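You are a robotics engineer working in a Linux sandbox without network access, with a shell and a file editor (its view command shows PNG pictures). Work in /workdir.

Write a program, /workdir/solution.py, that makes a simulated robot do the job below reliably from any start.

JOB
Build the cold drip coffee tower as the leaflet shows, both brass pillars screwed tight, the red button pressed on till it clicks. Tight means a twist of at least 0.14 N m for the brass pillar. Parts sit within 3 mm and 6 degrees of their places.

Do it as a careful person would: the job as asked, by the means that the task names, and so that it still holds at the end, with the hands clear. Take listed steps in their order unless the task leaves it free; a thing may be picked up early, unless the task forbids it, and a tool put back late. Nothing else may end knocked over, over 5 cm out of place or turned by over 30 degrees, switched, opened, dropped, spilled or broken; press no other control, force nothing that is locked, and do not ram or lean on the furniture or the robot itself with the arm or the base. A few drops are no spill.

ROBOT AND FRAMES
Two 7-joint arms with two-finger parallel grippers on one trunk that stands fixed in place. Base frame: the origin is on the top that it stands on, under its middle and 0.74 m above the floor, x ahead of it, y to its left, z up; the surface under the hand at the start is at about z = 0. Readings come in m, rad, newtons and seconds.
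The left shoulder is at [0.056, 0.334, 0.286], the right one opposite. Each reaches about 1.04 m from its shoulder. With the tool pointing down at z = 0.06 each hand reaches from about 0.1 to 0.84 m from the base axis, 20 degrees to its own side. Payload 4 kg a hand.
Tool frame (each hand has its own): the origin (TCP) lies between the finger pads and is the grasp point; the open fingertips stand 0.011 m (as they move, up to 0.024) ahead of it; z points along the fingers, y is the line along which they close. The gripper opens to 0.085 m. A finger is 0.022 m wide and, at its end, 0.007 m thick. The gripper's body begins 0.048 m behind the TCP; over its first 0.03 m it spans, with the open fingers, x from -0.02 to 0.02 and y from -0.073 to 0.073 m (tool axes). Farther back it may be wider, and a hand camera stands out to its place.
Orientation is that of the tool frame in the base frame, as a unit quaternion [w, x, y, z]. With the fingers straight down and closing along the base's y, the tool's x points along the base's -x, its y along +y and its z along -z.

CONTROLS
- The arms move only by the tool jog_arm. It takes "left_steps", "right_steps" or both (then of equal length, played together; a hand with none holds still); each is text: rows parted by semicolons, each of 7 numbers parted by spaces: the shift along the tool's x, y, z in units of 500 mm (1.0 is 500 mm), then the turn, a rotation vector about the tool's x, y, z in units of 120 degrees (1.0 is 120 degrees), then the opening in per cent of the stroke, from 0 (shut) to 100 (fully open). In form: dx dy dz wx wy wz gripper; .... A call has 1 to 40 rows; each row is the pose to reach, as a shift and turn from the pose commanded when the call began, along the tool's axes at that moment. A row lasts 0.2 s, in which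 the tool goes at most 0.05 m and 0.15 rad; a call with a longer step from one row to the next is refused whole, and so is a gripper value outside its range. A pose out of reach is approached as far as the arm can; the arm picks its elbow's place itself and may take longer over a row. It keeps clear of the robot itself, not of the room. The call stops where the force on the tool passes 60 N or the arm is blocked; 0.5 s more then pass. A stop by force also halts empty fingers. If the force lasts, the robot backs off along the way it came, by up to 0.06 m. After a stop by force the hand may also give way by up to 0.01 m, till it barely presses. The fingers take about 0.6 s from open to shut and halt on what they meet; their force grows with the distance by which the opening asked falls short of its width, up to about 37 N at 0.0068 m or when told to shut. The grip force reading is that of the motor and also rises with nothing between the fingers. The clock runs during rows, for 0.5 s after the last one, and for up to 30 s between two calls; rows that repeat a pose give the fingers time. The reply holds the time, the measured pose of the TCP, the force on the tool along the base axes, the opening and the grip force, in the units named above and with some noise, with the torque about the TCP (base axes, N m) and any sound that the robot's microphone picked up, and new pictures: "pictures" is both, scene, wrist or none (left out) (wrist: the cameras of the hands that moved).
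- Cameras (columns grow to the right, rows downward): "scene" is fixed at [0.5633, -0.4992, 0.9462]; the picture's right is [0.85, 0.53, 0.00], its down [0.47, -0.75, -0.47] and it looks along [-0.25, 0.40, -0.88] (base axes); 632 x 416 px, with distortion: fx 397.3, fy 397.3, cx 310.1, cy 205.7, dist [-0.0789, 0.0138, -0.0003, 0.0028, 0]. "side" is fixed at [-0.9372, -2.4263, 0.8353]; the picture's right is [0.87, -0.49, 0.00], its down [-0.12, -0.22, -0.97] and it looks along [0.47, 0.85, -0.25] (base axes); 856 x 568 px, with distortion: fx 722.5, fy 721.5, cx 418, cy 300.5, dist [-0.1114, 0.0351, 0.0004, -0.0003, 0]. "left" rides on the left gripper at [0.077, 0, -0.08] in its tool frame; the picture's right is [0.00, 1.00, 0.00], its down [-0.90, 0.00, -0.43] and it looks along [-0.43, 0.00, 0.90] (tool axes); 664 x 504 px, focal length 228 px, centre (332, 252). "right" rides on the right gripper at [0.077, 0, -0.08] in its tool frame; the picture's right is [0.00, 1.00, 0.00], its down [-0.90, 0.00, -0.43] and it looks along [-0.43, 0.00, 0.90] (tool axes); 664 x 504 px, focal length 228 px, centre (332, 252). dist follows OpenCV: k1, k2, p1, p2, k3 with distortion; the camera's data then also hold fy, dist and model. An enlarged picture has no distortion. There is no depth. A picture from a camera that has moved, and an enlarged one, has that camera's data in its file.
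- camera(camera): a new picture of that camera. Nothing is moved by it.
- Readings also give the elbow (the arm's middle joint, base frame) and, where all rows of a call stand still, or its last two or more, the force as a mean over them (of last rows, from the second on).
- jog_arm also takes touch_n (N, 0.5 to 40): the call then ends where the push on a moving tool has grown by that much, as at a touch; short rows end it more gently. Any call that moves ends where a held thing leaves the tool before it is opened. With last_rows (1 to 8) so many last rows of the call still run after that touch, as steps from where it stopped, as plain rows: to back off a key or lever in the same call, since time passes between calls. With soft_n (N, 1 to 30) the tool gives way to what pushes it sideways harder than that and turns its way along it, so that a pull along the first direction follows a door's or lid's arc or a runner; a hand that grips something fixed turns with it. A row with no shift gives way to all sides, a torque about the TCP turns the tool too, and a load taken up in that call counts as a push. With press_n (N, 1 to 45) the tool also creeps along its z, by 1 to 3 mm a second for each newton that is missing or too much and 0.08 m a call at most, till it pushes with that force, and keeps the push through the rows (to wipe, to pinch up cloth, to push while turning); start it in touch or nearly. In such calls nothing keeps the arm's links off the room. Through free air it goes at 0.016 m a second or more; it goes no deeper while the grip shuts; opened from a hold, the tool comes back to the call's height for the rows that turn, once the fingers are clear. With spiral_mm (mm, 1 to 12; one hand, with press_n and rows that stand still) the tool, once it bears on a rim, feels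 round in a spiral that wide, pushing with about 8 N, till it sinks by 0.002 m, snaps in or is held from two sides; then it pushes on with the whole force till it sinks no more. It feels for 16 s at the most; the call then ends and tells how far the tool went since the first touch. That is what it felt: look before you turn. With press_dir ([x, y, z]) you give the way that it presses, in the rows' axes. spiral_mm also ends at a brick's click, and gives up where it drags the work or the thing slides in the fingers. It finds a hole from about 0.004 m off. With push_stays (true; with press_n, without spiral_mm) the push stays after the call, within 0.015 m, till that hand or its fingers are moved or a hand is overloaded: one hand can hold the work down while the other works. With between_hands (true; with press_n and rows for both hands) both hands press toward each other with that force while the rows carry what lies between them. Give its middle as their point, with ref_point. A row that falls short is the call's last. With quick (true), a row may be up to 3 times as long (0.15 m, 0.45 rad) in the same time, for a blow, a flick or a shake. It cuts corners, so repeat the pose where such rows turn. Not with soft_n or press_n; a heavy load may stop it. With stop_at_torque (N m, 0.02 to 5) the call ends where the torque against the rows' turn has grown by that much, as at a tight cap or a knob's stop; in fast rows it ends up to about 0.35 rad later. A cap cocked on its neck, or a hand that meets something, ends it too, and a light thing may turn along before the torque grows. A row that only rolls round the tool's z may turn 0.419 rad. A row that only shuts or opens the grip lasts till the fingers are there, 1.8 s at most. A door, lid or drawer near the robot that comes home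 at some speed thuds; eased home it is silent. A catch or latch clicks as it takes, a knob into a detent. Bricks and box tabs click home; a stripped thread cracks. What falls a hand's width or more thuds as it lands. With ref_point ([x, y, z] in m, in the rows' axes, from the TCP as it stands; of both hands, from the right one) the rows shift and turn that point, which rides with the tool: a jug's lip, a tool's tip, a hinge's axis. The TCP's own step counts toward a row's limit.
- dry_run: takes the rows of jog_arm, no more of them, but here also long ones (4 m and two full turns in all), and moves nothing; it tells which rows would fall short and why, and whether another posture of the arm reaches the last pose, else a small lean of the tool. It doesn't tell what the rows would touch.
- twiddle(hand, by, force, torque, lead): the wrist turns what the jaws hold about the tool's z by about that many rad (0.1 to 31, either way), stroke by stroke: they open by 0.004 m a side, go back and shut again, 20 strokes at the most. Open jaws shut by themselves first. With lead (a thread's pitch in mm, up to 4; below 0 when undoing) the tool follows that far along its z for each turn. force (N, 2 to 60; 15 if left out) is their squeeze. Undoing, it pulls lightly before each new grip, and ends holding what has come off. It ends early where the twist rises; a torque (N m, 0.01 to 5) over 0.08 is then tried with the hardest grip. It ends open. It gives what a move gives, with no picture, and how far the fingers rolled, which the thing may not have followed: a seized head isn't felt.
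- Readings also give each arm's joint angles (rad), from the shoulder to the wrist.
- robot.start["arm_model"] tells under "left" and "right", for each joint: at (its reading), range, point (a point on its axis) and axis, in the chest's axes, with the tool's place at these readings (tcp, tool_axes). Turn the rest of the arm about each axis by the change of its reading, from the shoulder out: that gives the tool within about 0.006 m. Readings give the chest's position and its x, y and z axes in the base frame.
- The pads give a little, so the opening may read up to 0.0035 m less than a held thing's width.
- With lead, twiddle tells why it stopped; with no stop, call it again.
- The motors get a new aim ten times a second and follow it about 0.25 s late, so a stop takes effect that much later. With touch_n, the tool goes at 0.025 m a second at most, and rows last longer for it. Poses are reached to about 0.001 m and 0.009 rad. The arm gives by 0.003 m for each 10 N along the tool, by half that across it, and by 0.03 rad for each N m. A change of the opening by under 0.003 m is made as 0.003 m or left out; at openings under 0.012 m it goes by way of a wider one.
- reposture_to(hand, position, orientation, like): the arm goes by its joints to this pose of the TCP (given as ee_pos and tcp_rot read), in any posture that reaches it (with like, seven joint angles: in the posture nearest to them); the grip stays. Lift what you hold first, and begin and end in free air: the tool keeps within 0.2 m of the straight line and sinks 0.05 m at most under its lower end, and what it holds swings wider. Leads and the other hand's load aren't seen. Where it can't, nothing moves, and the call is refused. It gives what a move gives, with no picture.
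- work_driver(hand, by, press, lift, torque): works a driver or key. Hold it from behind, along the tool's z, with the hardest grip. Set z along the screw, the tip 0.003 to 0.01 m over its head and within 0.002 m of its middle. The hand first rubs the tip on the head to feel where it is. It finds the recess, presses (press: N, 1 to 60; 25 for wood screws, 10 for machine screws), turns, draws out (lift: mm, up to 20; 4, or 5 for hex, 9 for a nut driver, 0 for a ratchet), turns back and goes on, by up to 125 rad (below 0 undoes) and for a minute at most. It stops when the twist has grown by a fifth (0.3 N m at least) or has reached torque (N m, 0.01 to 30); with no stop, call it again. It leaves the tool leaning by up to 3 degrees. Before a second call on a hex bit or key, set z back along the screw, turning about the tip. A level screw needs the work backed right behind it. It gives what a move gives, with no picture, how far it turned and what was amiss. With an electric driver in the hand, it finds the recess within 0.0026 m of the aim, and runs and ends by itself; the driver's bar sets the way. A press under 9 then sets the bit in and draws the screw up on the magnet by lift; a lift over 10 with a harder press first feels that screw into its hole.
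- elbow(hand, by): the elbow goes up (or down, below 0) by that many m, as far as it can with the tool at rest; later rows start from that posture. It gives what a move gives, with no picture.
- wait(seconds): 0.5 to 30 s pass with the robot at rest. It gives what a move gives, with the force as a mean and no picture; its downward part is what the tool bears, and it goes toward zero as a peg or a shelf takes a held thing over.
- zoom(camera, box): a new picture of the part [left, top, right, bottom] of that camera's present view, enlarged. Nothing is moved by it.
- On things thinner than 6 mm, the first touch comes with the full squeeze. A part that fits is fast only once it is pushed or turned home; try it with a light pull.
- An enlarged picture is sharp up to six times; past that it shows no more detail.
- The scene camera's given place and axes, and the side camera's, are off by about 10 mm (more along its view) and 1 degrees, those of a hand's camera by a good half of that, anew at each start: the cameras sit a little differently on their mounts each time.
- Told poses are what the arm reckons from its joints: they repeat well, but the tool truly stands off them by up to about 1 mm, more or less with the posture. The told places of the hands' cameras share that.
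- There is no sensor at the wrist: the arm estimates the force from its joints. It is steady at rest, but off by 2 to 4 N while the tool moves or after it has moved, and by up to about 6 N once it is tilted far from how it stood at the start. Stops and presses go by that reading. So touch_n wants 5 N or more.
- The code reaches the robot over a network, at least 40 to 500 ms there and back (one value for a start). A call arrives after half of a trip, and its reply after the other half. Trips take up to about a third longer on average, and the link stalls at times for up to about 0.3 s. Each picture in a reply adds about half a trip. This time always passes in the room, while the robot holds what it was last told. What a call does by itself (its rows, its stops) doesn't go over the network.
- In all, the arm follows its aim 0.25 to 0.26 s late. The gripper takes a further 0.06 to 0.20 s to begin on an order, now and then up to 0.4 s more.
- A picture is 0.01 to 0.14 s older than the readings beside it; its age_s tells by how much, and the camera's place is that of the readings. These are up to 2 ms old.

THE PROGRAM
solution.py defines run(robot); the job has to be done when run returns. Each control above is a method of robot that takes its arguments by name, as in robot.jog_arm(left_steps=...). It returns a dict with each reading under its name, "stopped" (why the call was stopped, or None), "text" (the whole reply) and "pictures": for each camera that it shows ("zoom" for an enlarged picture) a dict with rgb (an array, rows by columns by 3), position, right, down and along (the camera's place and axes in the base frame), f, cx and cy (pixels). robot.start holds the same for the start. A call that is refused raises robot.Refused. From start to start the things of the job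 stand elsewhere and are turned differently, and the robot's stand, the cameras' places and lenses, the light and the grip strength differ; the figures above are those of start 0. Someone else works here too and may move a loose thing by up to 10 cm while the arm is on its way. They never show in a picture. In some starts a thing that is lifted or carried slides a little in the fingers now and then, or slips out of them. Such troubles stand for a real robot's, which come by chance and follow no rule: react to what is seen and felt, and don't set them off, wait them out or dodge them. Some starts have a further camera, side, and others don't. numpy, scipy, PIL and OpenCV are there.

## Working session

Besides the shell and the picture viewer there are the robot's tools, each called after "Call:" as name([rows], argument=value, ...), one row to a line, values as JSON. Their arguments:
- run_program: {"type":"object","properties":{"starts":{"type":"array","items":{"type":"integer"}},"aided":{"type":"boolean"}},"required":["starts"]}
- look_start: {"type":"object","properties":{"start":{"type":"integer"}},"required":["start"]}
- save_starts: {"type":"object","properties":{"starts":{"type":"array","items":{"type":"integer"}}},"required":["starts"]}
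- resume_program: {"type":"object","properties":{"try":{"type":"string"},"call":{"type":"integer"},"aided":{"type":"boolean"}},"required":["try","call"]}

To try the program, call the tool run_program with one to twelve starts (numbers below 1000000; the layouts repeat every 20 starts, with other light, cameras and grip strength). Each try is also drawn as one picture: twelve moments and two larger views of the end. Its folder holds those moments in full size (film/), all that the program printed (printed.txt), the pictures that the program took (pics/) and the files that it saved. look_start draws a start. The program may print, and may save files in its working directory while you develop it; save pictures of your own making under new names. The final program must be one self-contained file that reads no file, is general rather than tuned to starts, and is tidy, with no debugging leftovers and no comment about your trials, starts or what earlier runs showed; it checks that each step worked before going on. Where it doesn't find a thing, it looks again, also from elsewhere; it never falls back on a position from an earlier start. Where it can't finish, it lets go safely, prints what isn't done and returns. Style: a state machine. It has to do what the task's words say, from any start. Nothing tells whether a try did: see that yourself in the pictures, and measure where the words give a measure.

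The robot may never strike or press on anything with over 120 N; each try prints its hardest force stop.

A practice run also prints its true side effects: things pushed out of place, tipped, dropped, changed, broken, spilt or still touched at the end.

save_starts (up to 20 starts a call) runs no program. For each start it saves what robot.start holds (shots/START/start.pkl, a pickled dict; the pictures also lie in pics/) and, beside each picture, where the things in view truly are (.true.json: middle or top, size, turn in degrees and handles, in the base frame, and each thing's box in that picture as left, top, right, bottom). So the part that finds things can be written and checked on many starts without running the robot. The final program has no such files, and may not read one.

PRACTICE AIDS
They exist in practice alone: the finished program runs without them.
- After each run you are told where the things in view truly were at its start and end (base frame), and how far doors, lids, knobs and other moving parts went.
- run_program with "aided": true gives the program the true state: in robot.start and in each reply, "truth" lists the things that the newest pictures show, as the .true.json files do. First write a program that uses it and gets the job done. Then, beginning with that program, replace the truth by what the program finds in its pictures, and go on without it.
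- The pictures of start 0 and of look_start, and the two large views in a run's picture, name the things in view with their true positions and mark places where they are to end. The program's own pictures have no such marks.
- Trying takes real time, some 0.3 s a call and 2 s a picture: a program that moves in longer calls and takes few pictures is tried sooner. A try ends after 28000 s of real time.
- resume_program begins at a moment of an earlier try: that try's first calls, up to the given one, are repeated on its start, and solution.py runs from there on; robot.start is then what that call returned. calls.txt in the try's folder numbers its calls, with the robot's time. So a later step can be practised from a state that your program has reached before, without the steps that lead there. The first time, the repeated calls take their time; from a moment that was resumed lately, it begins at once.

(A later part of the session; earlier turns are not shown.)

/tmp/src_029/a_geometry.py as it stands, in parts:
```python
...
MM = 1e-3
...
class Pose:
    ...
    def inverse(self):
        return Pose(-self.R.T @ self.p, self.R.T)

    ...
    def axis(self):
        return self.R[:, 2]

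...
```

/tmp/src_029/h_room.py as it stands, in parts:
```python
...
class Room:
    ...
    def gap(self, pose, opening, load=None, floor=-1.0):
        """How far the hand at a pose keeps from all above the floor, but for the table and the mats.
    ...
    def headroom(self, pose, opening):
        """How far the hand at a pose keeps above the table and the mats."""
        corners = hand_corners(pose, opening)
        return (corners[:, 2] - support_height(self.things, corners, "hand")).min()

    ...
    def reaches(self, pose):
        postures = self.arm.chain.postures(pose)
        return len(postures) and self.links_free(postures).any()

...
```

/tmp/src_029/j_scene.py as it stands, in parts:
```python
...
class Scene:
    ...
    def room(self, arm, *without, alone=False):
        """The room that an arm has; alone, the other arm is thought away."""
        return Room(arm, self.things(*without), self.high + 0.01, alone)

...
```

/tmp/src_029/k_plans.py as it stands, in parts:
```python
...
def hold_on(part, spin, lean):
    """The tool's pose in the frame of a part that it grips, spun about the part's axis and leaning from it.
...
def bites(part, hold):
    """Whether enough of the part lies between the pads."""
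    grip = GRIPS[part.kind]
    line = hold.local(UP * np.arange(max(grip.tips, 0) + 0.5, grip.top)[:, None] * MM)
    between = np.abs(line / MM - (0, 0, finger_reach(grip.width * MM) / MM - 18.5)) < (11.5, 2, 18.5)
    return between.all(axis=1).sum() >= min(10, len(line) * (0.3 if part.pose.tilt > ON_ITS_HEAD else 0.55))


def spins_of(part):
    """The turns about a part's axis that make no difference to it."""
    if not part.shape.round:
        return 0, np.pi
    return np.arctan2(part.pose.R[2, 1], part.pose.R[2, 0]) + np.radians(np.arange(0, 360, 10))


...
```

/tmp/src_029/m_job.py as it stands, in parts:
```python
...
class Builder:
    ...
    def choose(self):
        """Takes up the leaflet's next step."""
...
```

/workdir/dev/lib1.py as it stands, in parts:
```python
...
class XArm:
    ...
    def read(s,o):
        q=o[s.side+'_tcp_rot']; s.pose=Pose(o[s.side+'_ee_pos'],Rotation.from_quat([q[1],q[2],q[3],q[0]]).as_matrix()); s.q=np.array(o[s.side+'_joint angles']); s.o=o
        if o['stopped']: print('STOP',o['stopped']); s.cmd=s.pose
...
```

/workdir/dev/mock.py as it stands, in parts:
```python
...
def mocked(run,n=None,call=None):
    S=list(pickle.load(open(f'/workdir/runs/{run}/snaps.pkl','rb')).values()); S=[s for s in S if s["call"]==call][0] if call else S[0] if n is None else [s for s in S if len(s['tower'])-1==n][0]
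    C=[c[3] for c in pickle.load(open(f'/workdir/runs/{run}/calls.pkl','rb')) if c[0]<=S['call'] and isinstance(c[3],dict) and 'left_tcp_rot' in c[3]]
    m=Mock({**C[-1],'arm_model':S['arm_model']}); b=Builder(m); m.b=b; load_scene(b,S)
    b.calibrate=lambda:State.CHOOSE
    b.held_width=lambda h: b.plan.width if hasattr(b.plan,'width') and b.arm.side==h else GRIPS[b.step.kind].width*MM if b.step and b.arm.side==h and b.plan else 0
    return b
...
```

```bash
cd /workdir; cat dev/fits.py; cat dev/tail_log.py; cat dev/common.py
```

```text
"""rebuilds the views of the logged fits"""
exec(open('/workdir/dev/common.py').read())
def _T(t): return Thing(t[0],Pose(t[1],t[2]))
class Run:
    def __init__(s,r):
        s.d=f'/workdir/runs/{r}'; s.fits=pickle.load(open(s.d+'/fits.pkl','rb')); s.files=[f for f in sorted(glob.glob(s.d+'/pics/*.png'),key=lambda f:int(os.path.basename(f).split('_')[0])) if not os.path.basename(f).startswith('000_')]
        s.calls=pickle.load(open(s.d+'/calls.pkl','rb')); s.pics=[c for c in s.calls if c[1] in('zoom','camera')]
        S=list(pickle.load(open(s.d+'/snaps.pkl','rb')).values())[0]; s.mount={h:Pose(a[0],a[1]) for h,a in zip(('right','left'),S['arms'])}; s.gain={h:np.array(a[2]) for h,a in zip(('right','left'),S['arms'])}
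    def picture(s,i):
        c=s.pics[i]; p=dict(list(c[3]['pictures'].values())[0]); p['rgb']=cv2.imread(s.files[i])[:,:,::-1]; return p,c[2]['camera']
    def view(s,v):
        p,side=s.picture(v[0]); w=View(p,gain=v[3]); w.camera=Pose(v[1],v[2]); f=cv2.imdecode(np.frombuffer(v[4],np.uint8),-1)/np.float32(1e4); w.free=np.where(f>5.9,np.float32(FAR),f); w.side=side; w.gain=v[3]; return w
    def each(s,who):
        for f in s.fits:
            if f['who'] in who: yield f,_T(f['thing']),_T(f['out']),[s.view(v) for v in f['views']],[_T(t) for t in f['others']]
# ======== dev only ========
import pickle, time, traceback, resource
np.set_printoptions(precision=2,suppress=True,linewidth=200)
cv2.setNumThreads(1)
_LOG=open('log.txt','w',buffering=1)
def log(*a): print(*a,file=_LOG)
def _mm(p): return np.round(np.array(p)*1000,1)
def _t(t): return f'{t.kind}{_mm(t.pose.p)} lean{np.round(np.degrees(t.pose.axis[:2]),1)}'+('' if t.shape.round else f' yaw {np.degrees(t.pose.yaw):.1f}')
_KEYS=('head pan','time:','chest ','left_','right_','left joints','right joints')
class Rec:
    def __init__(s,r): s.r=r; s.start=r.start; s.Refused=r.Refused; s.calls=[]; s.n=globals().get('CALL0',0); s.g={}; s.t=0; s.save('start',{},r.start)
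    def save(s,n,k,o): s.calls.append((s.n,n,k,{**o,'pictures':{c:{a:b for a,b in p.items() if a!='rgb'} for c,p in o.get('pictures',{}).items()}}))
    def __getattr__(s,n):
        def f(**k):
            s.n+=1
            try: o=getattr(s.r,n)(**k)
            except s.Refused as e: log(f'  #{s.n} {n} REFUSED {e}'); s.calls.append((s.n,n,k,str(e))); raise
            s.save(n,k,o); s.t=o.get('time',s.t)
            side=k.get('hand') or ('left' if 'left_steps' in k else 'right')
            extra=' | '.join(l for l in o['text'].split('\n') if l and not l.startswith(_KEYS)) if n not in('zoom','camera') else ''
            extra=extra.replace('the force on the tool changed by as much as was asked; the commanded pose now lies on the row\'s line, as far along as the tool got','TOUCH')
            opts={a:b for a,b in k.items() if not a.endswith('_steps')}
            if n not in('zoom','camera'):
                gf=o[side+'_gripper_force']
                if s.g.get(side,0)>8 and gf<0.7*s.g[side] and any(a.load for a in _B[0].arms): extra+=f' GRIPDIP {s.g[side]}->{gf}'
                s.g[side]=gf
            if n not in('zoom','camera') and (extra or opts or o['stopped']):
                log(f'  #{s.n} t{s.t} {n} {opts} p{_mm(o[side+"_ee_pos"])} F{o[side+"_wrist_force"]} w{o[side+"_grip_width"]*1000:.1f} g{o[side+"_gripper_force"]} {extra}')
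            return o
        return f
def _ov(v,things,others,focus=None):
    im=(255*np.clip(v.rgb*v.gain/255,0,1)**.7).astype(np.uint8)[:,:,::-1].copy()
    for t in things:
        p,_,w=seen_edges(v,t,[o for o in others if o.shape is not t.shape or norm(o.pose.p-t.pose.p)>.012],focus)
        for (a,b),ww in zip(v.project(t.pose.apply(p))-.5,w): cv2.circle(im,(int(a*16),int(b*16)),20,(0,255,0) if ww>.9 else (255,255,0) if ww>.4 else (255,0,255),-1,cv2.LINE_AA,4)
    return im
_FITS=[]; _PIC=[0]; _pic=Arm.picture
def _picture(s,*a,**k):
    p=_pic(s,*a,**k); _PIC[0]+=1; return p
Arm.picture=_picture; _look=Arm.look
def _lookf(s,*a,**k):
    v=_look(s,*a,**k); v.serial=_PIC[0]-1; v.gain=s.gain; return v
Arm.look=_lookf
def _keep(who,thing,out,views,leeway,others,focus):
    T=lambda t:(t.kind,t.pose.p,t.pose.R)
    _FITS.append(dict(n=_B[0].robot.n,who=who,thing=T(thing),out=T(out),leeway=leeway,others=[T(t) for t in others],focus=focus,views=[(v.serial,v.camera.p,v.camera.R,v.gain,cv2.imencode('.png',np.uint16(np.minimum(v.free,6)*1e4))[1].tobytes()) for v in views]))
_LF=[]; _fit=fit; _B=[]; _DEPTH=[0]
def fit(thing,views,leeway,others=(),focus=None):
    out=_fit(thing,views,leeway,others,focus); import sys; who=sys._getframe(1).f_code.co_name
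    if who=='refit': who=sys._getframe(2).f_code.co_name
    if who=='fit_load': who='measure_load'
    if who not in('near','is_gone'):
        b=_B[0]; d=out.pose.p-thing.pose.p; e=[round(float(evidence(out,[v],others,focus)),2) for v in views]
        if who!='measure_load' or not _LF: _keep(who,thing,out,views,leeway,others,focus)
        if who=='measure_load': _LF.append((out,e,views,others)); return out
        log(f'  fit#{b.robot.n} {who} {_t(out)} d{_mm(d)} tool-d{_mm(d@b.arm.pose.R)} ev{e}')
        cv2.imwrite(f'f{b.robot.n:03d}_{who}_{thing.kind}{len(_DEPTH)}.jpg',np.hstack([_ov(v,[out],others,focus) for v in views]),[1,80]); _DEPTH.append(0)
    return out
def _wrap(cls,name,show):
    g=getattr(cls,name)
    def f(s,*a,**k):
        t0=time.time(); o=g(s,*a,**k); m=show(s,o,a)
        if m: log(m,f'[{time.time()-t0:.0f}s]')
        return o
    setattr(cls,name,f)
_wrap(Search,'best',lambda s,o,a:f'  search {s.kind} {o[1]:.2f} '+(_t(o[0]) if o[0] else ''))
_ml=Lookout.measure_load
def ml(s,arm,**k):
    h=arm.held; _LF.clear(); o=_ml(s,arm,**k); n=arm.held; d=n.pose.p-h.pose.p; N=_B[0].robot.n
    log(f'  load#{N} {_t(n)} tool-d{_mm(d@arm.pose.R)} '+' '.join(f'{(t.pose.p-h.pose.p)[2]*1000:.1f}:{e}' for t,e,_,_ in _LF)+(' SLID' if norm(d)>.003 else ''))
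    cv2.imwrite(f'f{N:03d}_load_{n.kind}.jpg',np.hstack([_ov(v,[n],_LF[0][3]) for v in _LF[0][2]]),[1,80]); return o
Lookout.measure_load=ml
_gone=is_gone
def is_gone(t,v,o):
    r=_gone(t,v,o)
    if r: log('  GONE',_t(t))
    return r
_near=Search.near
def near(s,*a,**k):
    import sys; o=_near(s,*a,**k)
    if sys._getframe(1).f_code.co_name not in('best','<listcomp>','<genexpr>'): log(f'  near {o[1]:.2f} {_t(o[0])}')
    return o
Search.near=near
def _snap(b):
    T=lambda t:(t.kind,t.pose.p.tolist(),t.pose.R.tolist()); s=b.scene
    return dict(fixed=[T(t) for t in s.fixed],loose=[T(t) for t in s.loose],tower={k:T(t) for k,t in s.tower.items()},low=s.low.tolist(),high=s.high.tolist(),
                arms=[(a.mount.p.tolist(),a.mount.R.tolist(),np.array(a.gain).tolist(),a.asked,a.aim.p.tolist(),a.aim.R.tolist()) for a in b.arms],call=b.robot.n,arm_model={h:{k:np.array(v).tolist() for k,v in m.items()} for h,m in b.robot.start['arm_model'].items()})
_SNAPS={}
def _state(name):
    g=getattr(Builder,name)
    def f(b):
        if name=='choose' and b.scene.tower:
            _SNAPS[b.robot.n]=_snap(b); pickle.dump(_SNAPS,open('snaps.pkl','wb'))
            if len(b.scene.tower)-1>=globals().get('STOP_AFTER',99): return State.DONE
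        if name=='calibrate' and 'SNAP' in globals():
            T=lambda k,p,R:Thing(k,Pose(p,R)); s=b.scene; s.fixed=[T(*t) for t in SNAP['fixed']]; s.loose=[T(*t) for t in SNAP['loose']]; s.tower={k:T(*t) for k,t in SNAP['tower'].items()}; s.low,s.high=np.array(SNAP['low']),np.array(SNAP['high'])
            for t in s.loose: s.rest(t)
            for a,m in zip(b.arms,SNAP['arms']): a.mount=Pose(m[0],m[1]); a.gain=np.array(m[2]); a.asked=m[3]; a.aim=Pose(m[4],m[5]) if len(m)==6 else a.aim
            return State.CHOOSE
        if name not in('choose',): log(f'{"== " if name=="approach" else ""}{name} {b.step.name if b.step else ""} {b.arm.side} #{b.robot.n} t{b.robot.t} real{time.time()-_T0:.0f} cpu{time.process_time():.0f} mb{resource.getrusage(0).ru_maxrss//1000}')
        try: o=g(b)
        except Exception as e: log('  !!',type(e).__name__,e); raise
        if name in('insert','screw','click') and b.arm.load: log('  RESULT',b.step.name,'off',_mm(b.arm.held.pose.p-b.seat.p))
        if name=='approach': log('  plan',b.arm.side,'yaw',round(np.degrees(Pose(R=b.arm.pose.R@POINTING_DOWN).yaw)),'open',round(b.plan.opening*1000),'q',b.arm.posture)
        if name=='pick': log('  grip',round(b.arm.opening*1000,1))
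        if name=='carry': log('  yaw',round(np.degrees(Pose(R=b.arm.pose.R@POINTING_DOWN).yaw)),'q',b.arm.posture,'grip',round(b.arm.opening*1000,1))
        return o
    setattr(Builder,name,f)
for _s in State:
    if _s is not State.DONE: _state(_s.name.lower())
_T0=time.time()
def run(robot):
    r=Rec(robot)
    if 'SNAP' in globals() and 'arm_model' not in r.start: r.start={**r.start,'arm_model':SNAP['arm_model']}
    b=Builder(r); _B.append(b)
    try: b.run()
    except Exception: log(traceback.format_exc()); print(traceback.format_exc()[-600:])
    finally: pickle.dump(r.calls,open('calls.pkl','wb')); pickle.dump(_FITS,open('fits.pkl','wb'))
import sys,glob,json,pickle,os,time
for _f in sorted(glob.glob('/workdir/src/*.py')): exec(compile(open(_f).read(),_f,'exec'))
np.set_printoptions(precision=3,suppress=True,linewidth=170)
def pic(f):
    j=json.load(open(f[:-3]+'json')); j['rgb']=cv2.imread(f)[:,:,::-1]
    if isinstance(j['right'],dict): j['arms']=dict(right=j['right'],left=j['left']); j['right']=np.cross(j['down'],j['along'])
    return j
def mstr(m): return np.r_[m.p*1000,np.degrees(turn_vector(m.R))]
_M={}
def mount_of(d,side):
    if (d,side) not in _M: _M[d,side]=calibrate([View(pic(f'{d}/pics/000_{side}.png')),View(pic(f'{d}/cal_{side}.png'))])[0]
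    return _M[d,side]
def truth(s):
    return list({(t['name'],tuple(t['centre'])):t for f in glob.glob(f'/workdir/shots/{s%20}/pics/*.true.json') for t in json.load(open(f))['things']}.values())
def overlay(v,things,others=(),gam=.7,k=1):
    im=(255*np.clip(v.rgb/255,0,1)**gam).astype(np.uint8)[:,:,::-1].copy()
    if k!=1: im=cv2.resize(im,None,fx=k,fy=k,interpolation=cv2.INTER_CUBIC)
    for t in things:
        p,_,w=seen_edges(v,t,[o for o in others if o is not t])
        for (a,b),ww in zip(v.project(t.pose.apply(p))*k-.5,w):
            cv2.circle(im,(int(a*16),int(b*16)),14,(0,255,0) if ww>.9 else (255,255,0) if ww>.4 else (255,0,255),-1,cv2.LINE_AA,4)
    return im
def sheet(ims,cols,out='/workdir/dev/t.png'):
    ims=list(ims)
    while len(ims)%cols: ims.append(ims[0]*0)
    cv2.imwrite(out,np.vstack([np.hstack(ims[i:i+cols]) for i in range(0,len(ims),cols)]))
def pstr(p): return f'{p.p*1000} tilt {np.degrees(p.axis[:2])} yaw {np.degrees(p.yaw):.2f}'
KIND={'drip tower base':'base','cork coaster':'coaster','glass carafe':'carafe','carafe collar':'collar','walnut deck':'deck','pillar finial':'finial','amber coffee chamber':'chamber','stem filter':'filter','drip spreader':'spreader','drip valve seat':'seat','valve rod':'rod','blue water tank':'tank','tank lid':'lid','brass pillar':'pillar'}
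def true_things(s):
    out=[]
    for t in truth(s):
        k=KIND.get(t['name'],'button'); th=Thing(k,upright(np.array(t['centre'])-SHAPES[k].middle,np.radians(t['yaw']))); th.tilt=t['tilt']; out.append(th)
    return out
def survey006(st):
    d=f'runs/006_start{st}/pics'; V=[]
    for side,z in(('right','001'),('left','002')):
        m=calibrate([View(pic(f'{d}/000_{side}.png')),View(pic(f'{d}/{z}_zoom.png'))])[0]
        g=white_balance(View(pic(f'{d}/000_{side}.png'),m)); V+=[View(pic(f),m,gain=g,robot_blocks=COLS) for f in sorted(glob.glob(f'{d}/0*_{side}.png'))]
    return V
def topview(V,z=0.008,x=(-.05,.8),y=(-.65,.75),res=.001):
    g=np.stack(np.meshgrid(np.arange(x[1],x[0],-res),np.arange(y[1],y[0],-res),[z],indexing='ij'),-1)[:,:,0]; acc=0;n=0
    for v in V:
        uv=v.project(g); w=(v.shows(uv)&~v.hides(g)&(v.camera.local(g)[...,2]>.05))/norm(g-v.camera.p)**14
        acc=acc+sample(v.rgb,uv)*w[...,None]; n=n+w
    im=(255*(acc/(n[...,None]+1e-9)/255)**.7).astype(np.uint8)[:,:,::-1].copy()
    for a in np.arange(-.6,.8,.1):
        r,c=int((x[1]-a)/res),int((y[1]-a)/res); cv2.line(im,(0,r),(9999,r),(255,0,255),1); cv2.line(im,(c,0),(c,9999),(255,0,255),1); cv2.putText(im,f'{a:.1f}',(c,10),0,.4,(0,0,255)); cv2.putText(im,f'{a:.1f}',(0,r),0,.4,(0,0,255))
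    return im

COLS=[np.concatenate([swept((r,z),np.arange(12)*np.pi/6) for z in (z0,z0+.05)])+[x,y,0] for x,y,r,h in((.056,.334,.05,.35),(.056,-.334,.05,.35),(0,0,.06,.1)) for z0 in np.arange(0,h,.05)]
```

```bash
cd /workdir; cat dev/drops.py; cat dev/stat.py; for r in runs/02[2379]_start*; do n=$(grep -c "Slip" $r/log.txt); if [ $n -gt 0 ]; then echo "== $r $(tail -1 $r/printed.txt | cut -c1-60)"; grep -B3 -A9 "!! Slip" $r/log.txt | grep -E "left the tool|Slip|search |GRIPDIP|find_anew" | cut -c1-150; fi; done
```

```text
"""the forced drops of a batch as offline cases"""
exec(open('/workdir/dev/fits.py').read())
import re,ast
_NAMES={'coaster':'coaster','carafe':'glass carafe','collar':'collar','deck':'deck','finial':'finial','chamber':'chamber','filter':'filter','spreader':'spreader','seat':'seat','rod':'rod','tank':'water tank','lid':'lid','pillar':'brass pillar','button':'button'}
class Case:
    def __init__(s,R,name,n,state,at):
        s.R,s.name,s.n,s.state,s.at=R,name,n,state,at; s.kind=name.split()[-1]
        S=pickle.load(open(R.d+'/snaps.pkl','rb')); s.S=S[min([k for k in S if k>n],default=max(S))]; s.scene=sc=Scene(); T=lambda k,p,R:Thing(k,Pose(p,R))
        sc.fixed=[T(*t) for t in s.S['fixed']]; sc.loose=[T(*t) for t in s.S['loose']]; sc.tower={k:T(*t) for k,t in s.S['tower'].items()}; sc.low,sc.high=np.array(s.S['low']),np.array(s.S['high'])
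        s.idx=[i for i,c in enumerate(R.pics) if c[0]>n]; s.true=None
        for i in s.idx[:8]:
            for t in R.pics[i][3].get('truth',()):
                if _NAMES[s.kind] in t['name'] and 'centre' in t and s.true is None and all(norm(o.middle-t['centre'])>.006 for o in sc.things() if o.kind==s.kind): s.true=t
    def view(s,j):
        R=s.R; i=s.idx[j]; p,side=R.picture(i); n=R.pics[i][0]
        last=[c[3] for c in R.calls if c[0]<n and isinstance(c[3],dict) and 'left_tcp_rot' in c[3]][-1]
        st={**last,'arm_model':s.S['arm_model']}; rob=type('r',(),dict(start=st))(); arms={h:Arm(rob,h) for h in('right','left')}; arms['left'].other,arms['right'].other=arms['right'],arms['left']
        a=arms[side]; a.mount,a.gain=R.mount[side],R.gain[side]; a.picture=lambda *x,**k:p; v=a.look(); v.gain=a.gain; v.side=side; return v
    def __repr__(s): return f'{s.R.d[-2:]} {s.name} {s.state} at {(s.at*1000).round()} -> '+(f'{(np.array(s.true["centre"])*1000).round()} tilt {s.true["tilt"]} yaw {s.true["yaw"]}' if s.true else '?')
def cases(pattern):
    for d in sorted(glob.glob(f'/workdir/runs/{pattern}')):
        R=Run(os.path.basename(d))
        for m in re.finditer(r'DROP (.*?) #(\d+) (\w+) row \d+ at \[(.*?)\]',open(d+'/log.txt').read()):
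            yield Case(R,m[1],int(m[2]),m[3],np.array(m[4].split(),float)/1000)
"""stat.py BATCH: per step table of inspect offsets in tool axes, spirals"""
import sys,glob,re,numpy as np
for r in sorted(glob.glob(f'/workdir/runs/{sys.argv[1]}_start*')):
    L=open(r+'/log.txt').read().split('\n'); out=[]; sp=0; arm=''; bz={}
    num=lambda s:[float(x) for x in re.findall(r'-?\d+\.?\d*',s)]
    for l in L:
        if l.startswith(('align','verify')): arm=l.split(' #')[0].split()[-1][0]
        if 'spiral_mm' in l: sp+=1
        m=re.search(r'(track_tower|side_view) base\[([^]]*)\]',l)
        if m: bz.setdefault(arm if m[1]=='track_tower' else {'l':'r','r':'l'}[arm],[]).append(num(m[2])[2])
        m=re.search(r'inspect (\w+)\[.*tool-d\[([^]]*)\] ev\[([^]]*)\]',l)
        if m: out.append(f'{m[1][:4]}/{arm}{"*"*min(sp,3)}'+'(%.1f %.1f %.1f)'%tuple(num(m[2]))); sp=0
    print(r[-2:],'base z',{k:round(float(np.median(v)),1) for k,v in bz.items()},' '.join(out[:22]))
== runs/022_start73 The tower is built.
  #120 t201.8 jog_arm {} p[306.5 425.3  73.3] F[-0.9, -1.1, -0.4] w50.7 g0.0 stopped in row 3 (left hand): the held thing left the tool; the commanded
  !! Slip the deck slipped out of the fingers
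search lower deck left #122 t204.1 real555 cpu62 mb299
  search deck 0.61 deck[307.  424.9  15.3] lean[-3.  1.] yaw 85.6 [2s]
== runs/023_start68 Not done: lower deck, first pillar, second pillar, chamber, 
  #120 t204.2 jog_arm {} p[211.6 -32.4 186.1] F[0.1, 0.4, 1.6] w51.7 g0.1 stopped in row 18 (left hand): the held thing left the tool; the commanded p
  !! Slip the deck slipped out of the fingers
search lower deck left #122 t206.4 real613 cpu55 mb304
  search deck 0.53 deck[213.  -40.6   8.8] lean[-0.  -2.8] yaw 2.3 [3s]
== runs/023_start71 Not done: chamber, filter, spreader, upper deck, first finia
  #148 t255.6 jog_arm {} p[470.1 193.8 217. ] F[-0.2, -1.5, 0.8] w9.9 g0.0 stopped in row 4 (left hand): the held thing left the tool; the commanded p
  !! Slip the pillar slipped out of the fingers
search first pillar left #150 t258.1 real731 cpu58 mb300
  search pillar 0.52 pillar[470.2 194.7   9.6] lean[ 0.1 -0.2] [6s]
== runs/023_start76 The tower is built.
  #422 t896.7 jog_arm {} p[ 313.  -354.2   85.7] F[0.3, 1.6, -1.8] w50.0 g0.1  GRIPDIP 20.0->0.1
  !! Slip the tank slipped out of the fingers
search tank right #424 t899.2 real1985 cpu93 mb302
  search tank 0.65 tank[ 315.4 -353.5    5.8] lean[-0.2  0.5] [4s]
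== runs/023_start80 Not done: rod, tank, lid, button
  #144 t226.4 jog_arm {} p[447.1 188.9 101.4] F[-1.0, -1.2, 1.7] w9.7 g0.0 stopped in row 3 (left hand): the held thing left the tool; the commanded p
  !! Slip the pillar slipped out of the fingers
search first pillar left #146 t228.8 real643 cpu61 mb301
  search pillar 0.71 pillar[447.  190.    6.9] lean[ 0.  -0.2] [5s]
== runs/029_start101 Not done: first finial, second finial, seat, rod, tank, lid,
  #326 t752.0 jog_arm {} p[346.1 -62.7 246.6] F[2.1, -0.6, 0.1] w8.8 g0.0 heard: thud | stopped in row 5 (right hand): the held thing left the tool; t
  !! Slip the finial slipped out of the fingers
search first finial right #328 t754.0 real1728 cpu83 mb299
  fit#335 find_anew finial[346.  -64.5  -0.1] lean[0. 0.] d[-0.9 -1.7 -0. ] tool-d[-0.8 -1.8  0. ] ev[0.0, 0.0]
  search finial 0.64 finial[282.8 -95.2  10.3] lean[53.1 21.4] [4s]
== runs/029_start102 The tower is built.
  #432 t893.4 jog_arm {} p[ 120.5 -219.9   86.8] F[0.8, 1.2, 0.9] w50.0 g0.0 stopped in row 1 (left hand): the held thing left the tool; the commanded
  !! Slip the tank slipped out of the fingers
search tank left #434 t895.7 real2018 cpu96 mb306
  fit#437 find_anew tank[ 122.9 -220.3    0.1] lean[0. 0.] d[ 4.6 -0.7  0.1] tool-d[-4.5 -0.7 -0.8] ev[0.08, 0.09]
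  search tank 0.76 tank[ 122.6 -199.6   -0.8] lean[ 0.1 -0.1] [3s]
== runs/029_start106 The tower is built.
  #290 t662.7 jog_arm {} p[414.  419.6  82.1] F[0.5, -0.4, 0.1] w52.1 g0.1 stopped in row 1 (left hand): the held thing left the tool; the commanded p
  !! Slip the deck slipped out of the fingers
search upper deck left #292 t665.2 real1523 cpu81 mb297
  fit#299 find_anew deck[416.4 419.8  15.5] lean[0. 0.] yaw 89.3 d[ 1.7 -0.3 -0.5] tool-d[-1.  -1.4  0.5] ev[0.74, 0.75]
== runs/029_start112 Not done: button
  #293 t610.5 jog_arm {} p[417.2 220.8 194.4] F[-1.8, 2.0, 0.4] w48.7 g0.1 heard: thud | stopped in row 9 (left hand): the held thing left the tool; t
  !! Slip the deck slipped out of the fingers
search upper deck left #295 t612.3 real1424 cpu83 mb301
  fit#301 find_anew deck[444.8 370.9  16.4] lean[0. 0.] yaw 91.6 d[-2.8 -0.2  0.6] tool-d[ 2.2  1.7 -0.6] ev[0.04, -0.0]
  search deck 0.72 deck[421.5 285.8  14. ] lean[-7.2 -0.7] yaw 92.9 [5s]
```

```bash
cd /workdir; for r in runs/026_start*; do grep -E "^(DROP|TRUTH|OUTCOME)| (DROP|TRUTH|OUTCOME)" $r/log.txt | cut -c1-170 | sed "s|^|${r#runs/026_} |"; done | grep -B2 -iE "OUTCOME.*(fail|false|lost|not)" | head -70; cat dev/tail_drop.py
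```

```text
start81   DROP chamber #296 carry row 9 at [194.8  47.4 281.9]
start81   TRUTH [((-149, -46, 25), 98, -1.0)]
start81 OUTCOME chamber FAILED [((-149, -46, 25), 98, -1.0)]
--
start81   DROP rod #612 carry row 3 at [ 304. -351.  251.]
start81   TRUTH [((351, -409, 11), 90, 12.0)]
start81 OUTCOME rod FAILED [((351, -409, 11), 90, 12.0)]
start81   DROP tank #642 carry row 11 at [ 194.9 -388.7  320. ]
start81   TRUTH [((265, -361, 37), 90, 134.0)]
start81 OUTCOME tank FAILED [((265, -361, 37), 90, 134.0)]
--
start82   DROP chamber #337 carry row 11 at [127.5  61.2 323.9]
start82   TRUTH [((240, 147, 24), 98, -159.0)]
start82 OUTCOME chamber FAILED [((240, 147, 24), 98, -159.0)]
--
start82   DROP rod #554 carry row 0 at [ 315.4 -336.   194.2]
start82   TRUTH [((315, -337, 50), 0, -87.0)]
start82 OUTCOME rod FAILED [((315, -337, 50), 0, -87.0)]
--
start83   DROP carafe #98 carry row 10 at [334.2  43.  214.9]
start83   TRUTH [((197, -6, 28), 90, -28.0)]
start83 OUTCOME carafe FAILED [((197, -6, 28), 90, -28.0)]
--
start83   DROP rod #680 carry row 5 at [ 353.7 -199.   237.3]
start83   TRUTH [((351, -173, 11), 90, -162.0)]
start83 OUTCOME rod FAILED [((353, 87, 299), 176, -42.0)]
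--
start84   DROP second pillar #328 carry row 12 at [262.2 180.1 297.5]
start84   TRUTH [((186, 191, 11), 87, -153.0)]
start84 OUTCOME second pillar FAILED [((330, 119, 286), 0, -120.0)]
--
start85   DROP chamber #438 carry row 3 at [309.1 -64.1 204.8]
start85   TRUTH [((348, 1, 25), 98, 83.0)]
start85 OUTCOME chamber FAILED [((348, 1, 25), 98, 83.0)]
--
start85   DROP rod #754 carry row 2 at [ 401.  -303.   203.6]
start85   TRUTH [((376, -369, 9), 99, -25.0)]
start85 OUTCOME rod FAILED [((376, -369, 9), 99, -25.0)]
--
start86   TRUTH [((293, 217, 51), 0, -100.0)]
start86   TRUTH [((261, 202, 20), 86, -45.0)]
start86 OUTCOME second pillar FAILED [((261, 202, 20), 86, -45.0)]
--
start87   DROP collar #131 carry row 6 at [ 408.1 -176.3  207.8]
start87   TRUTH [((442, -254, 67), 0, -12.0)]
start87 OUTCOME collar FAILED [((442, -254, 67), 0, -12.0)]
start87 OUTCOME lower deck plain
start87   DROP first pillar #282 carry row 8 at [300.7  59.3 234.3]
start87 OUTCOME first pillar FAILED [((450, 247, 51), 0, -92.0)]
--
start89   DROP carafe #88 carry row 10 at [279.8  81.2 191.9]
start89   TRUTH [((124, 115, 28), 90, -162.0)]
start89 OUTCOME carafe FAILED [((124, 115, 28), 90, -162.0)]
--
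start89   DROP second pillar #331 carry row 0 at [456.3 258.2 185.2]
start89   TRUTH [((419, 295, 17), 90, 61.0)]
start89 OUTCOME second pillar FAILED [((419, 295, 17), 90, 61.0)]
--
start90   TRUTH [((235, 26, 104), 0, 155.0), ((561, -390, 4), 0, -180.0)]
start90   TRUTH [((235, 26, 104), 0, 155.0), ((560, -389, 4), 0, 180.0)]
start90 OUTCOME upper deck FAILED [((235, 26, 104), 0, 155.0), ((283, 45, 226), 0, -26.0)]
# ======== dev only: forced drops ========
import random, os
_NAMES={'coaster':'coaster','carafe':'glass carafe','collar':'collar','deck':'deck','finial':'finial','chamber':'chamber','filter':'filter','spreader':'spreader','seat':'seat','rod':'rod','tank':'water tank','lid':'lid','pillar':'brass pillar','button':'button'}
_SKIP={'coaster':['carafe','collar'],'carafe':['collar'],'chamber':['filter','spreader'],'seat':['rod','tank','lid','button'],'rod':['lid','button'],'tank':['lid','button'],'lid':['button']}
_D=dict(step=None,row=None,state=None,truth=[],dropped=False); _get=Rec.__getattr__
def _getattr(s,n):
    g=_get(s,n)
    def f(**k):
        b=_B[0]; hit=False
        if n=='jog_arm' and b.arm.load and _D['row'] is not None and _D['state'] in('pick','carry') and b.arm.side+'_steps' in k:
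            key=b.arm.side+'_steps'; rows=[r.split() for r in k[key].split(';')]
            if isinstance(_D['row'],float) and _D['state']=='carry': _D['row']=int(_D['row']*len(rows))
            if isinstance(_D['row'],int):
                if _D['row']<len(rows):
                    i=_D['row']; rows=(rows+rows[-1:]*2)[:min(40,i+3)]
                    rows=[r if j<i else r[:6]+[str(min(100,(b.arm.opening+.008)/FULL_OPENING*100))] for j,r in enumerate(rows)]
                    k={**k,key:';'.join(' '.join(r) for r in rows)}; hit=True; _D['row']=None; _D['dropped']=True
                else: _D['row']-=len(rows)
        o=g(**k)
        if hit: b.arm.asked=b.arm.opening+.008; o={**o,'stopped':'the held thing left the tool'}; log(f'  DROP {b.step.name} #{s.n} {_D["state"]} row {i} at {_mm(o[b.arm.side+"_ee_pos"])}')
        if o.get('truth') and b.step and n in('zoom','camera'):
            t=[(tuple(np.round(np.array(t['centre'])*1000).astype(int).tolist()),t.get('tilt'),t.get('yaw')) for t in o['truth'] if _NAMES[b.step.kind] in t['name'] and 'centre' in t]
            if t and t!=_D['truth'] and _D['dropped'] and not b.arm.load: log('  TRUTH',t)
            _D['truth']=t or _D['truth']
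        return o
    return f
Rec.__getattr__=_getattr
def _dstate(name):
    g=getattr(Builder,name)
    def f(b):
        global STEPS
        _D['state']=name
        if name=='finish' and b.step and b.step.name not in b.scene.tower:
            log('OUTCOME',b.step.name,'FAILED',_D['truth'])
            if b.step.kind not in('deck','pillar'):
                STEPS=tuple(s for s in STEPS if s is not b.step and s.name not in _SKIP.get(b.step.name,()))
                if b.arm.load:
                    try: b.set_down()
                    except Trouble: b.arm.load=None; b.arm.grip(FULL_OPENING)
                b.tries=-1; b.scene.lost_at=None; b.step=None; _D['step']=None
                return State.CHOOSE
        o=g(b)
        if name=='choose' and b.step is not _D['step']:
            if _D['step']: log('OUTCOME',_D['step'].name,'ok' if _D['dropped'] else 'plain')
            _D.update(step=b.step,dropped=False,truth=[],row=None if random.random()>DROP.get(b.step.kind,DROP['*']) else random.randint(1,6) if random.random()<.55 else random.random())
        return o
    setattr(Builder,name,f)
for _s in State:
    if _s is not State.DONE: _dstate(_s.name.lower())
```

```bash
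cd /workdir; sed -n 1,52p src/c_shapes.py; sed -n 166,223p src/c_shapes.py; cat src/a_geometry.py | sed -n 1,112p
```

```text
# -------------------------------------------------------------------- shapes

FULL_OPENING = 0.0853


def finger_reach(opening):
    """How far the finger tips stand ahead of the TCP."""
    return 0.0105 + np.sqrt(0.0575 ** 2 - (0.037 - (FULL_OPENING - opening) / 2) ** 2) - 0.044


def gripper_blocks(opening):
    """Convex blocks (as corners in the tool frame) that cover the gripper as its camera sees it."""
    y, z = opening / 2 / MM, finger_reach(opening) / MM
    slabs = [(11.6, [(y - 0.3, z), (y + 7.2, z), (y + 7.2, z - 38), (y - 0.3, z - 38)]),
             (8.5, [(y + 6, z - 5), (y + 14.5, z - 7), (y + 14.5, z - 40), (y + 6, z - 40)]),
             (14.5, [(y + 0.5, z - 36), (y + 15, z - 33), (y + 34, z - 48), (y + 0.5, z - 48)]),
             (20.5, [(y + 0.5, z - 47), (y + 36, z - 47), (y + 36, z - 62), (40, -90), (5, -90)])]
    blocks = [[(x, side * b, c) for x in (-half, half) for b, c in corners]
              for half, corners in slabs for side in (1, -1)]
    blocks.append([(x, b, c) for x, c in ((-12, -47), (12, -47), (38, -72), (-38, -72)) for b in (-32, 32)])
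    return [np.array(block) * MM for block in blocks]


def hand_boxes(opening):
    """Boxes (middles and half sizes in the tool frame) that hold all of the hand.

    The first four are a finger. The last two hold its round body and the wrist.
    """
    y, z = opening / 2 / MM, finger_reach(opening) / MM
    finger = [(-11.5, 11.5, y, y + 7.2, z - 38, z), (-8.5, 8.5, y, y + 14.5, z - 40, z - 5),
              (-15, 15, y, y + 34, z - 48, z - 31), (-21, 21, y, y + 36, z - 62, z - 47)]
    mirrored = [(a, b, -d, -c, e, f) for a, b, c, d, e, f in finger]
    body = [(-21, 21, -65 - y / 4, 65 + y / 4, -100, -48), (36, 99, -15, 15, -127, -84), (35, 82, -45, 45, -175, -140),
            (-55, -29, -22, 22, -123, -81), (-42, 42, -42, 42, -150, -68), (-47, 47, -47, 47, -350, -140)]
    bounds = np.reshape(finger + mirrored + body, (-1, 3, 2)) * MM
    return bounds.mean(axis=2), np.diff(bounds, axis=2)[:, :, 0] / 2


def box_corners(middles, halves):
    return middles[:, None] + halves[:, None] * (2 * np.array(list(np.ndindex(2, 2, 2))) - 1)


def hand_corners(pose, opening):
    return pose.apply(box_corners(*hand_boxes(opening)).reshape(-1, 3))


def finger_tips(pose, opening):
    """The height of the lowest corner of the finger tips."""
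    return hand_corners(pose, opening).reshape(-1, 8, 3)[[0, 4], :, 2].min()



class Shape:
    """The form of a thing in its own frame: z up from the middle of its underside."""

    def __init__(self, *bodies, clear=False):
        self.bodies, self.clear = bodies, clear
        self.creases = np.concatenate([rows for body in bodies for rows in body.creases()])
        self.faces = np.concatenate([rows for body in bodies for rows in body.faces()])
        self.clouds = [np.concatenate([rows[:, 0] for rows in (*body.creases(), *body.faces())]) for body in bodies]
        self.points = np.concatenate(self.clouds)
        self.height = self.points[:, 2].max()
        self.radius = norm(self.points[:, :2]).max()
        self.middle = UP * self.height / 2
        self.size = norm(self.points - self.middle).max()
        self.round = isinstance(bodies[0], Lathe)

    def blocks(self, points, eye):
        return np.any([body.blocks(points, eye) for body in self.bodies], axis=0)

    def outside(self, points):
        """How far the points lie beside the shape's outline, seen along its axis."""
        if self.round:
            return norm(points[..., :2]) - self.radius
        return np.max(np.abs(points[..., :2]) - self.bodies[0].half[:2], axis=-1)

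    def edges(self, eye):
        """The edges that the eye sees: points, tangents, outward directions and how surely each shows."""
        rows = np.concatenate([self.creases] + [rows for body in self.bodies for rows in body.limbs(eye)])
        points, tangents, first, second = rows.transpose(1, 0, 2)
        outward = unit(first + second)
        facing = np.sum(rows[:, 2:] * unit(eye - points)[:, None], axis=2)
        bend = np.sum(first * second, axis=1)
        weights = np.where(facing.min(axis=1) < 1e-3, 1.0, np.where(bend < 0.3, 0.5, 0.25))
        hidden = self.blocks(points + 0.15 * MM * outward, eye)
        shine_through = self.clear and abs(unit(eye - self.middle)[2]) > 0.55
        weights = np.where(hidden, 0.25 * (shine_through & (bend < 0.3)), weights)
        return [a[weights > 0] for a in (points, tangents, outward, weights)]

    def skin(self, eye):
        """Points on the faces that the eye sees."""
        points, normals = self.faces.transpose(1, 0, 2)
        points = some((points + 0.15 * MM * normals)[np.sum(normals * unit(eye - points), axis=1) > 0.3], 60)
        return points[~self.blocks(points, eye)]

    def fallen_tilts(self):
        """The tilts from upright in which the shape can lie on a flat top."""
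        if not self.round:
            return []
        outline = self.bodies[0].outline
        corners = np.vstack([outline, outline * [-1, 1]]) - [0, self.faces[:, 0, 2].mean()]
        corners = corners[ConvexHull(corners).vertices]
        tilts = []
        for a, b in zip(corners, np.roll(corners, -1, axis=0)):
            along = unit(b - a)
            if along[1] > -1e-6 and along[0] < 0.999 and norm(b - a) > 0.007 and a @ along < 0.002 > -b @ along:
                tilts.append(abs(np.arctan2(along[1], along[0])))
        return tilts
import copy
import enum
import functools
import itertools
from typing import NamedTuple

import cv2
import numpy as np
from scipy.spatial import ConvexHull, cKDTree
from scipy.spatial.transform import Rotation

MM = 1e-3
EX, EY, UP = np.eye(3)
POINTING_DOWN = np.diag([-1.0, 1.0, -1.0])


# ------------------------------------------------------------------ geometry

def unit(v):
    v = np.asarray(v, float)
    return v / np.maximum(norm(v), 1e-12)[..., None]


def norm(v):
    return np.sqrt(np.einsum("...i,...i", v, v))


def turn(vector):
    """The rotation matrix (or matrices) of a rotation vector."""
    return Rotation.from_rotvec(vector).as_matrix()


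def turn_vector(matrix):
    return Rotation.from_matrix(matrix).as_rotvec()


def wrap(angle, period=2 * np.pi):
    return (angle + period / 2) % period - period / 2


def angle_between(a, b):
    return float(np.arccos(np.clip(unit(a) @ unit(b), -1, 1)))


def shortest_turn(a, b):
    """The least rotation that takes direction a to direction b."""
    across = np.cross(a, b)
    if norm(across) < 1e-9:
        across = np.cross(a, EX if abs(unit(a)[0]) < 0.9 else EY)
    return turn(unit(across) * angle_between(a, b))


def heading(angle):
    return np.array([np.cos(angle), np.sin(angle), 0.0])


def ground_grid(low, high, step):
    """Points at z = 0 between two corners, as rows by columns by 3."""
    x, y = (np.arange(a, b + step / 2, step) for a, b in zip(low, high))
    return np.stack(np.meshgrid(x, y, [0.0], indexing="ij"), axis=-1)[:, :, 0]


class Pose:
    """A rigid frame: origin p and axes R (as columns)."""

    def __init__(self, p=(0, 0, 0), R=None):
        self.p = np.array(p, float)
        self.R = np.eye(3) if R is None else np.array(R, float)

    def __mul__(self, other):
        return Pose(self.p + self.R @ other.p, self.R @ other.R)

    def inverse(self):
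        return Pose(-self.R.T @ self.p, self.R.T)

    def apply(self, points):
        return np.asarray(points, float) @ self.R.T + self.p

    def local(self, points):
        return (np.asarray(points, float) - self.p) @ self.R

    def moved(self, shift):
        return Pose(self.p + shift, self.R)

    def lifted(self, height):
        return self.moved(UP * height)

    def turned(self, vector, about=None):
        about = self.p if about is None else about
        rotation = turn(vector)
        return Pose(about + rotation @ (self.p - about), rotation @ self.R)

    @property
    def axis(self):
        return self.R[:, 2]

    @property
    def yaw(self):
        return float(np.arctan2(self.R[1, 0], self.R[0, 0]))

    @property
    def tilt(self):
        return angle_between(self.axis, UP)


def upright(p, yaw=0.0):
    return Pose(p, turn(UP * yaw))


def tool_axes(yaw, lean=0.0):
    """Fingers down, the camera looking toward yaw; lean tips the fingers that way too."""
    return turn(UP * yaw) @ turn(-EY * lean) @ POINTING_DOWN
```

```bash
cd /workdir; cat > /tmp/m101.py <<'E'
exec(open('/workdir/dev/mock.py').read())
b=mocked('029_start101',call=337); b.choose(); p=b.part; print(p.kind,p.middle,p.pose.axis, b.scene.tower['base'].pose.p, np.degrees(b.scene.tower['base'].pose.yaw))
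arm=b.arms[0]; room=b.scene.room(arm,p,alone=True); w=18*MM
for lean in (-90,-72,-55):
  for spin in spins_of(p):
    g=p.pose*hold_on(p,spin,np.radians(lean))
    if g.axis[2]<-.5: print(lean,g.axis.round(2),'head %.1f'%(room.headroom(g,w)*1e3),'%.1f'%(room.headroom(g,w+.007)*1e3),'gap %.1f'%(room.gap(g,w)*1e3),'%.1f'%(room.gap(g,w+.007)*1e3), bites(p,p.pose.inverse()*g), room.reaches(g))
E
OMP_NUM_THREADS=1 python3 /tmp/m101.py
```

```text
finial [ 0.293 -0.091  0.009] [0.927 0.374 0.035] [ 0.233  0.001 -0.   ] 120.74920689779067
-90 [ 0.03  0.01 -1.  ] head 3.1 3.4 gap -20.3 -20.3 True True
-90 [-0.03  0.17 -0.98] head 0.4 0.1 gap -17.7 -18.2 True True
-90 [-0.1   0.33 -0.94] head -2.1 -3.0 gap -6.0 -6.8 True True
-90 [-0.16  0.47 -0.87] head -4.2 -5.7 gap 6.0 5.2 True True
-90 [-0.22  0.61 -0.77] head -7.5 -9.5 gap 13.5 11.6 True True
-90 [-0.27  0.72 -0.64] head -15.9 -18.4 gap 15.3 13.6 True True
-90 [ 0.31 -0.7  -0.64] head -9.5 -11.9 gap -39.7 -39.7 True False
-90 [ 0.27 -0.59 -0.77] head -6.7 -8.7 gap -43.2 -43.2 True True
-90 [ 0.21 -0.45 -0.87] head -4.2 -5.7 gap -42.9 -42.9 True True
-90 [ 0.16 -0.3  -0.94] head -2.1 -3.0 gap -37.4 -37.4 True True
-90 [ 0.1  -0.15 -0.98] head 0.4 0.1 gap -31.2 -31.2 True True
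-72 [-0.26 -0.1  -0.96] head 0.7 1.0 gap -11.8 -11.8 True True
-72 [-0.32  0.05 -0.95] head -2.0 -2.3 gap -13.6 -13.6 True True
-72 [-0.38  0.2  -0.9 ] head -4.3 -5.2 gap -3.4 -3.7 True True
-72 [-0.44  0.34 -0.83] head -6.2 -7.7 gap 10.4 9.0 True True
-72 [-0.49  0.46 -0.74] head -10.6 -12.6 gap -0.1 -0.1 True True
-72 [-0.54  0.57 -0.62] head -13.3 -20.8 gap -7.6 -7.6 True True
-72 [ 0.01 -0.78 -0.62] head -10.4 -12.9 gap -12.9 -13.6 True True
-72 [-0.03 -0.67 -0.74] head -8.0 -10.0 gap -21.1 -21.1 True True
-72 [-0.08 -0.55 -0.83] head -6.2 -7.7 gap -24.5 -24.5 True True
-72 [-0.14 -0.41 -0.9 ] head -4.3 -5.2 gap -22.0 -22.0 True True
-72 [-0.19 -0.26 -0.95] head -2.0 -2.3 gap -16.9 -16.9 True True
-55 [-0.51 -0.2  -0.84] head -1.9 -1.7 gap -0.3 -0.3 True True
-55 [-0.56 -0.07 -0.83] head -4.6 -4.9 gap -3.0 -3.0 True False
-55 [-0.61  0.06 -0.79] head -6.8 -7.7 gap -8.1 -8.1 True False
-55 [-0.66  0.17 -0.73] head -8.5 -10.4 gap -18.5 -18.5 True False
-55 [-0.71  0.28 -0.65] head -9.8 -11.9 gap -41.0 -41.0 True False
-55 [-0.75  0.37 -0.55] head -21.2 -21.9 gap -42.3 -42.3 True False
-55 [-0.28 -0.79 -0.55] head -15.0 -17.5 gap -7.5 -8.2 True True
-55 [-0.31 -0.69 -0.65] head -9.8 -11.9 gap -7.5 -7.2 True True
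-55 [-0.36 -0.59 -0.73] head -8.5 -10.0 gap -7.6 -7.6 True True
-55 [-0.4  -0.46 -0.79] head -6.8 -7.7 gap -5.1 -5.1 True True
-55 [-0.45 -0.34 -0.83] head -4.6 -4.9 gap -1.5 -1.5 True True
```

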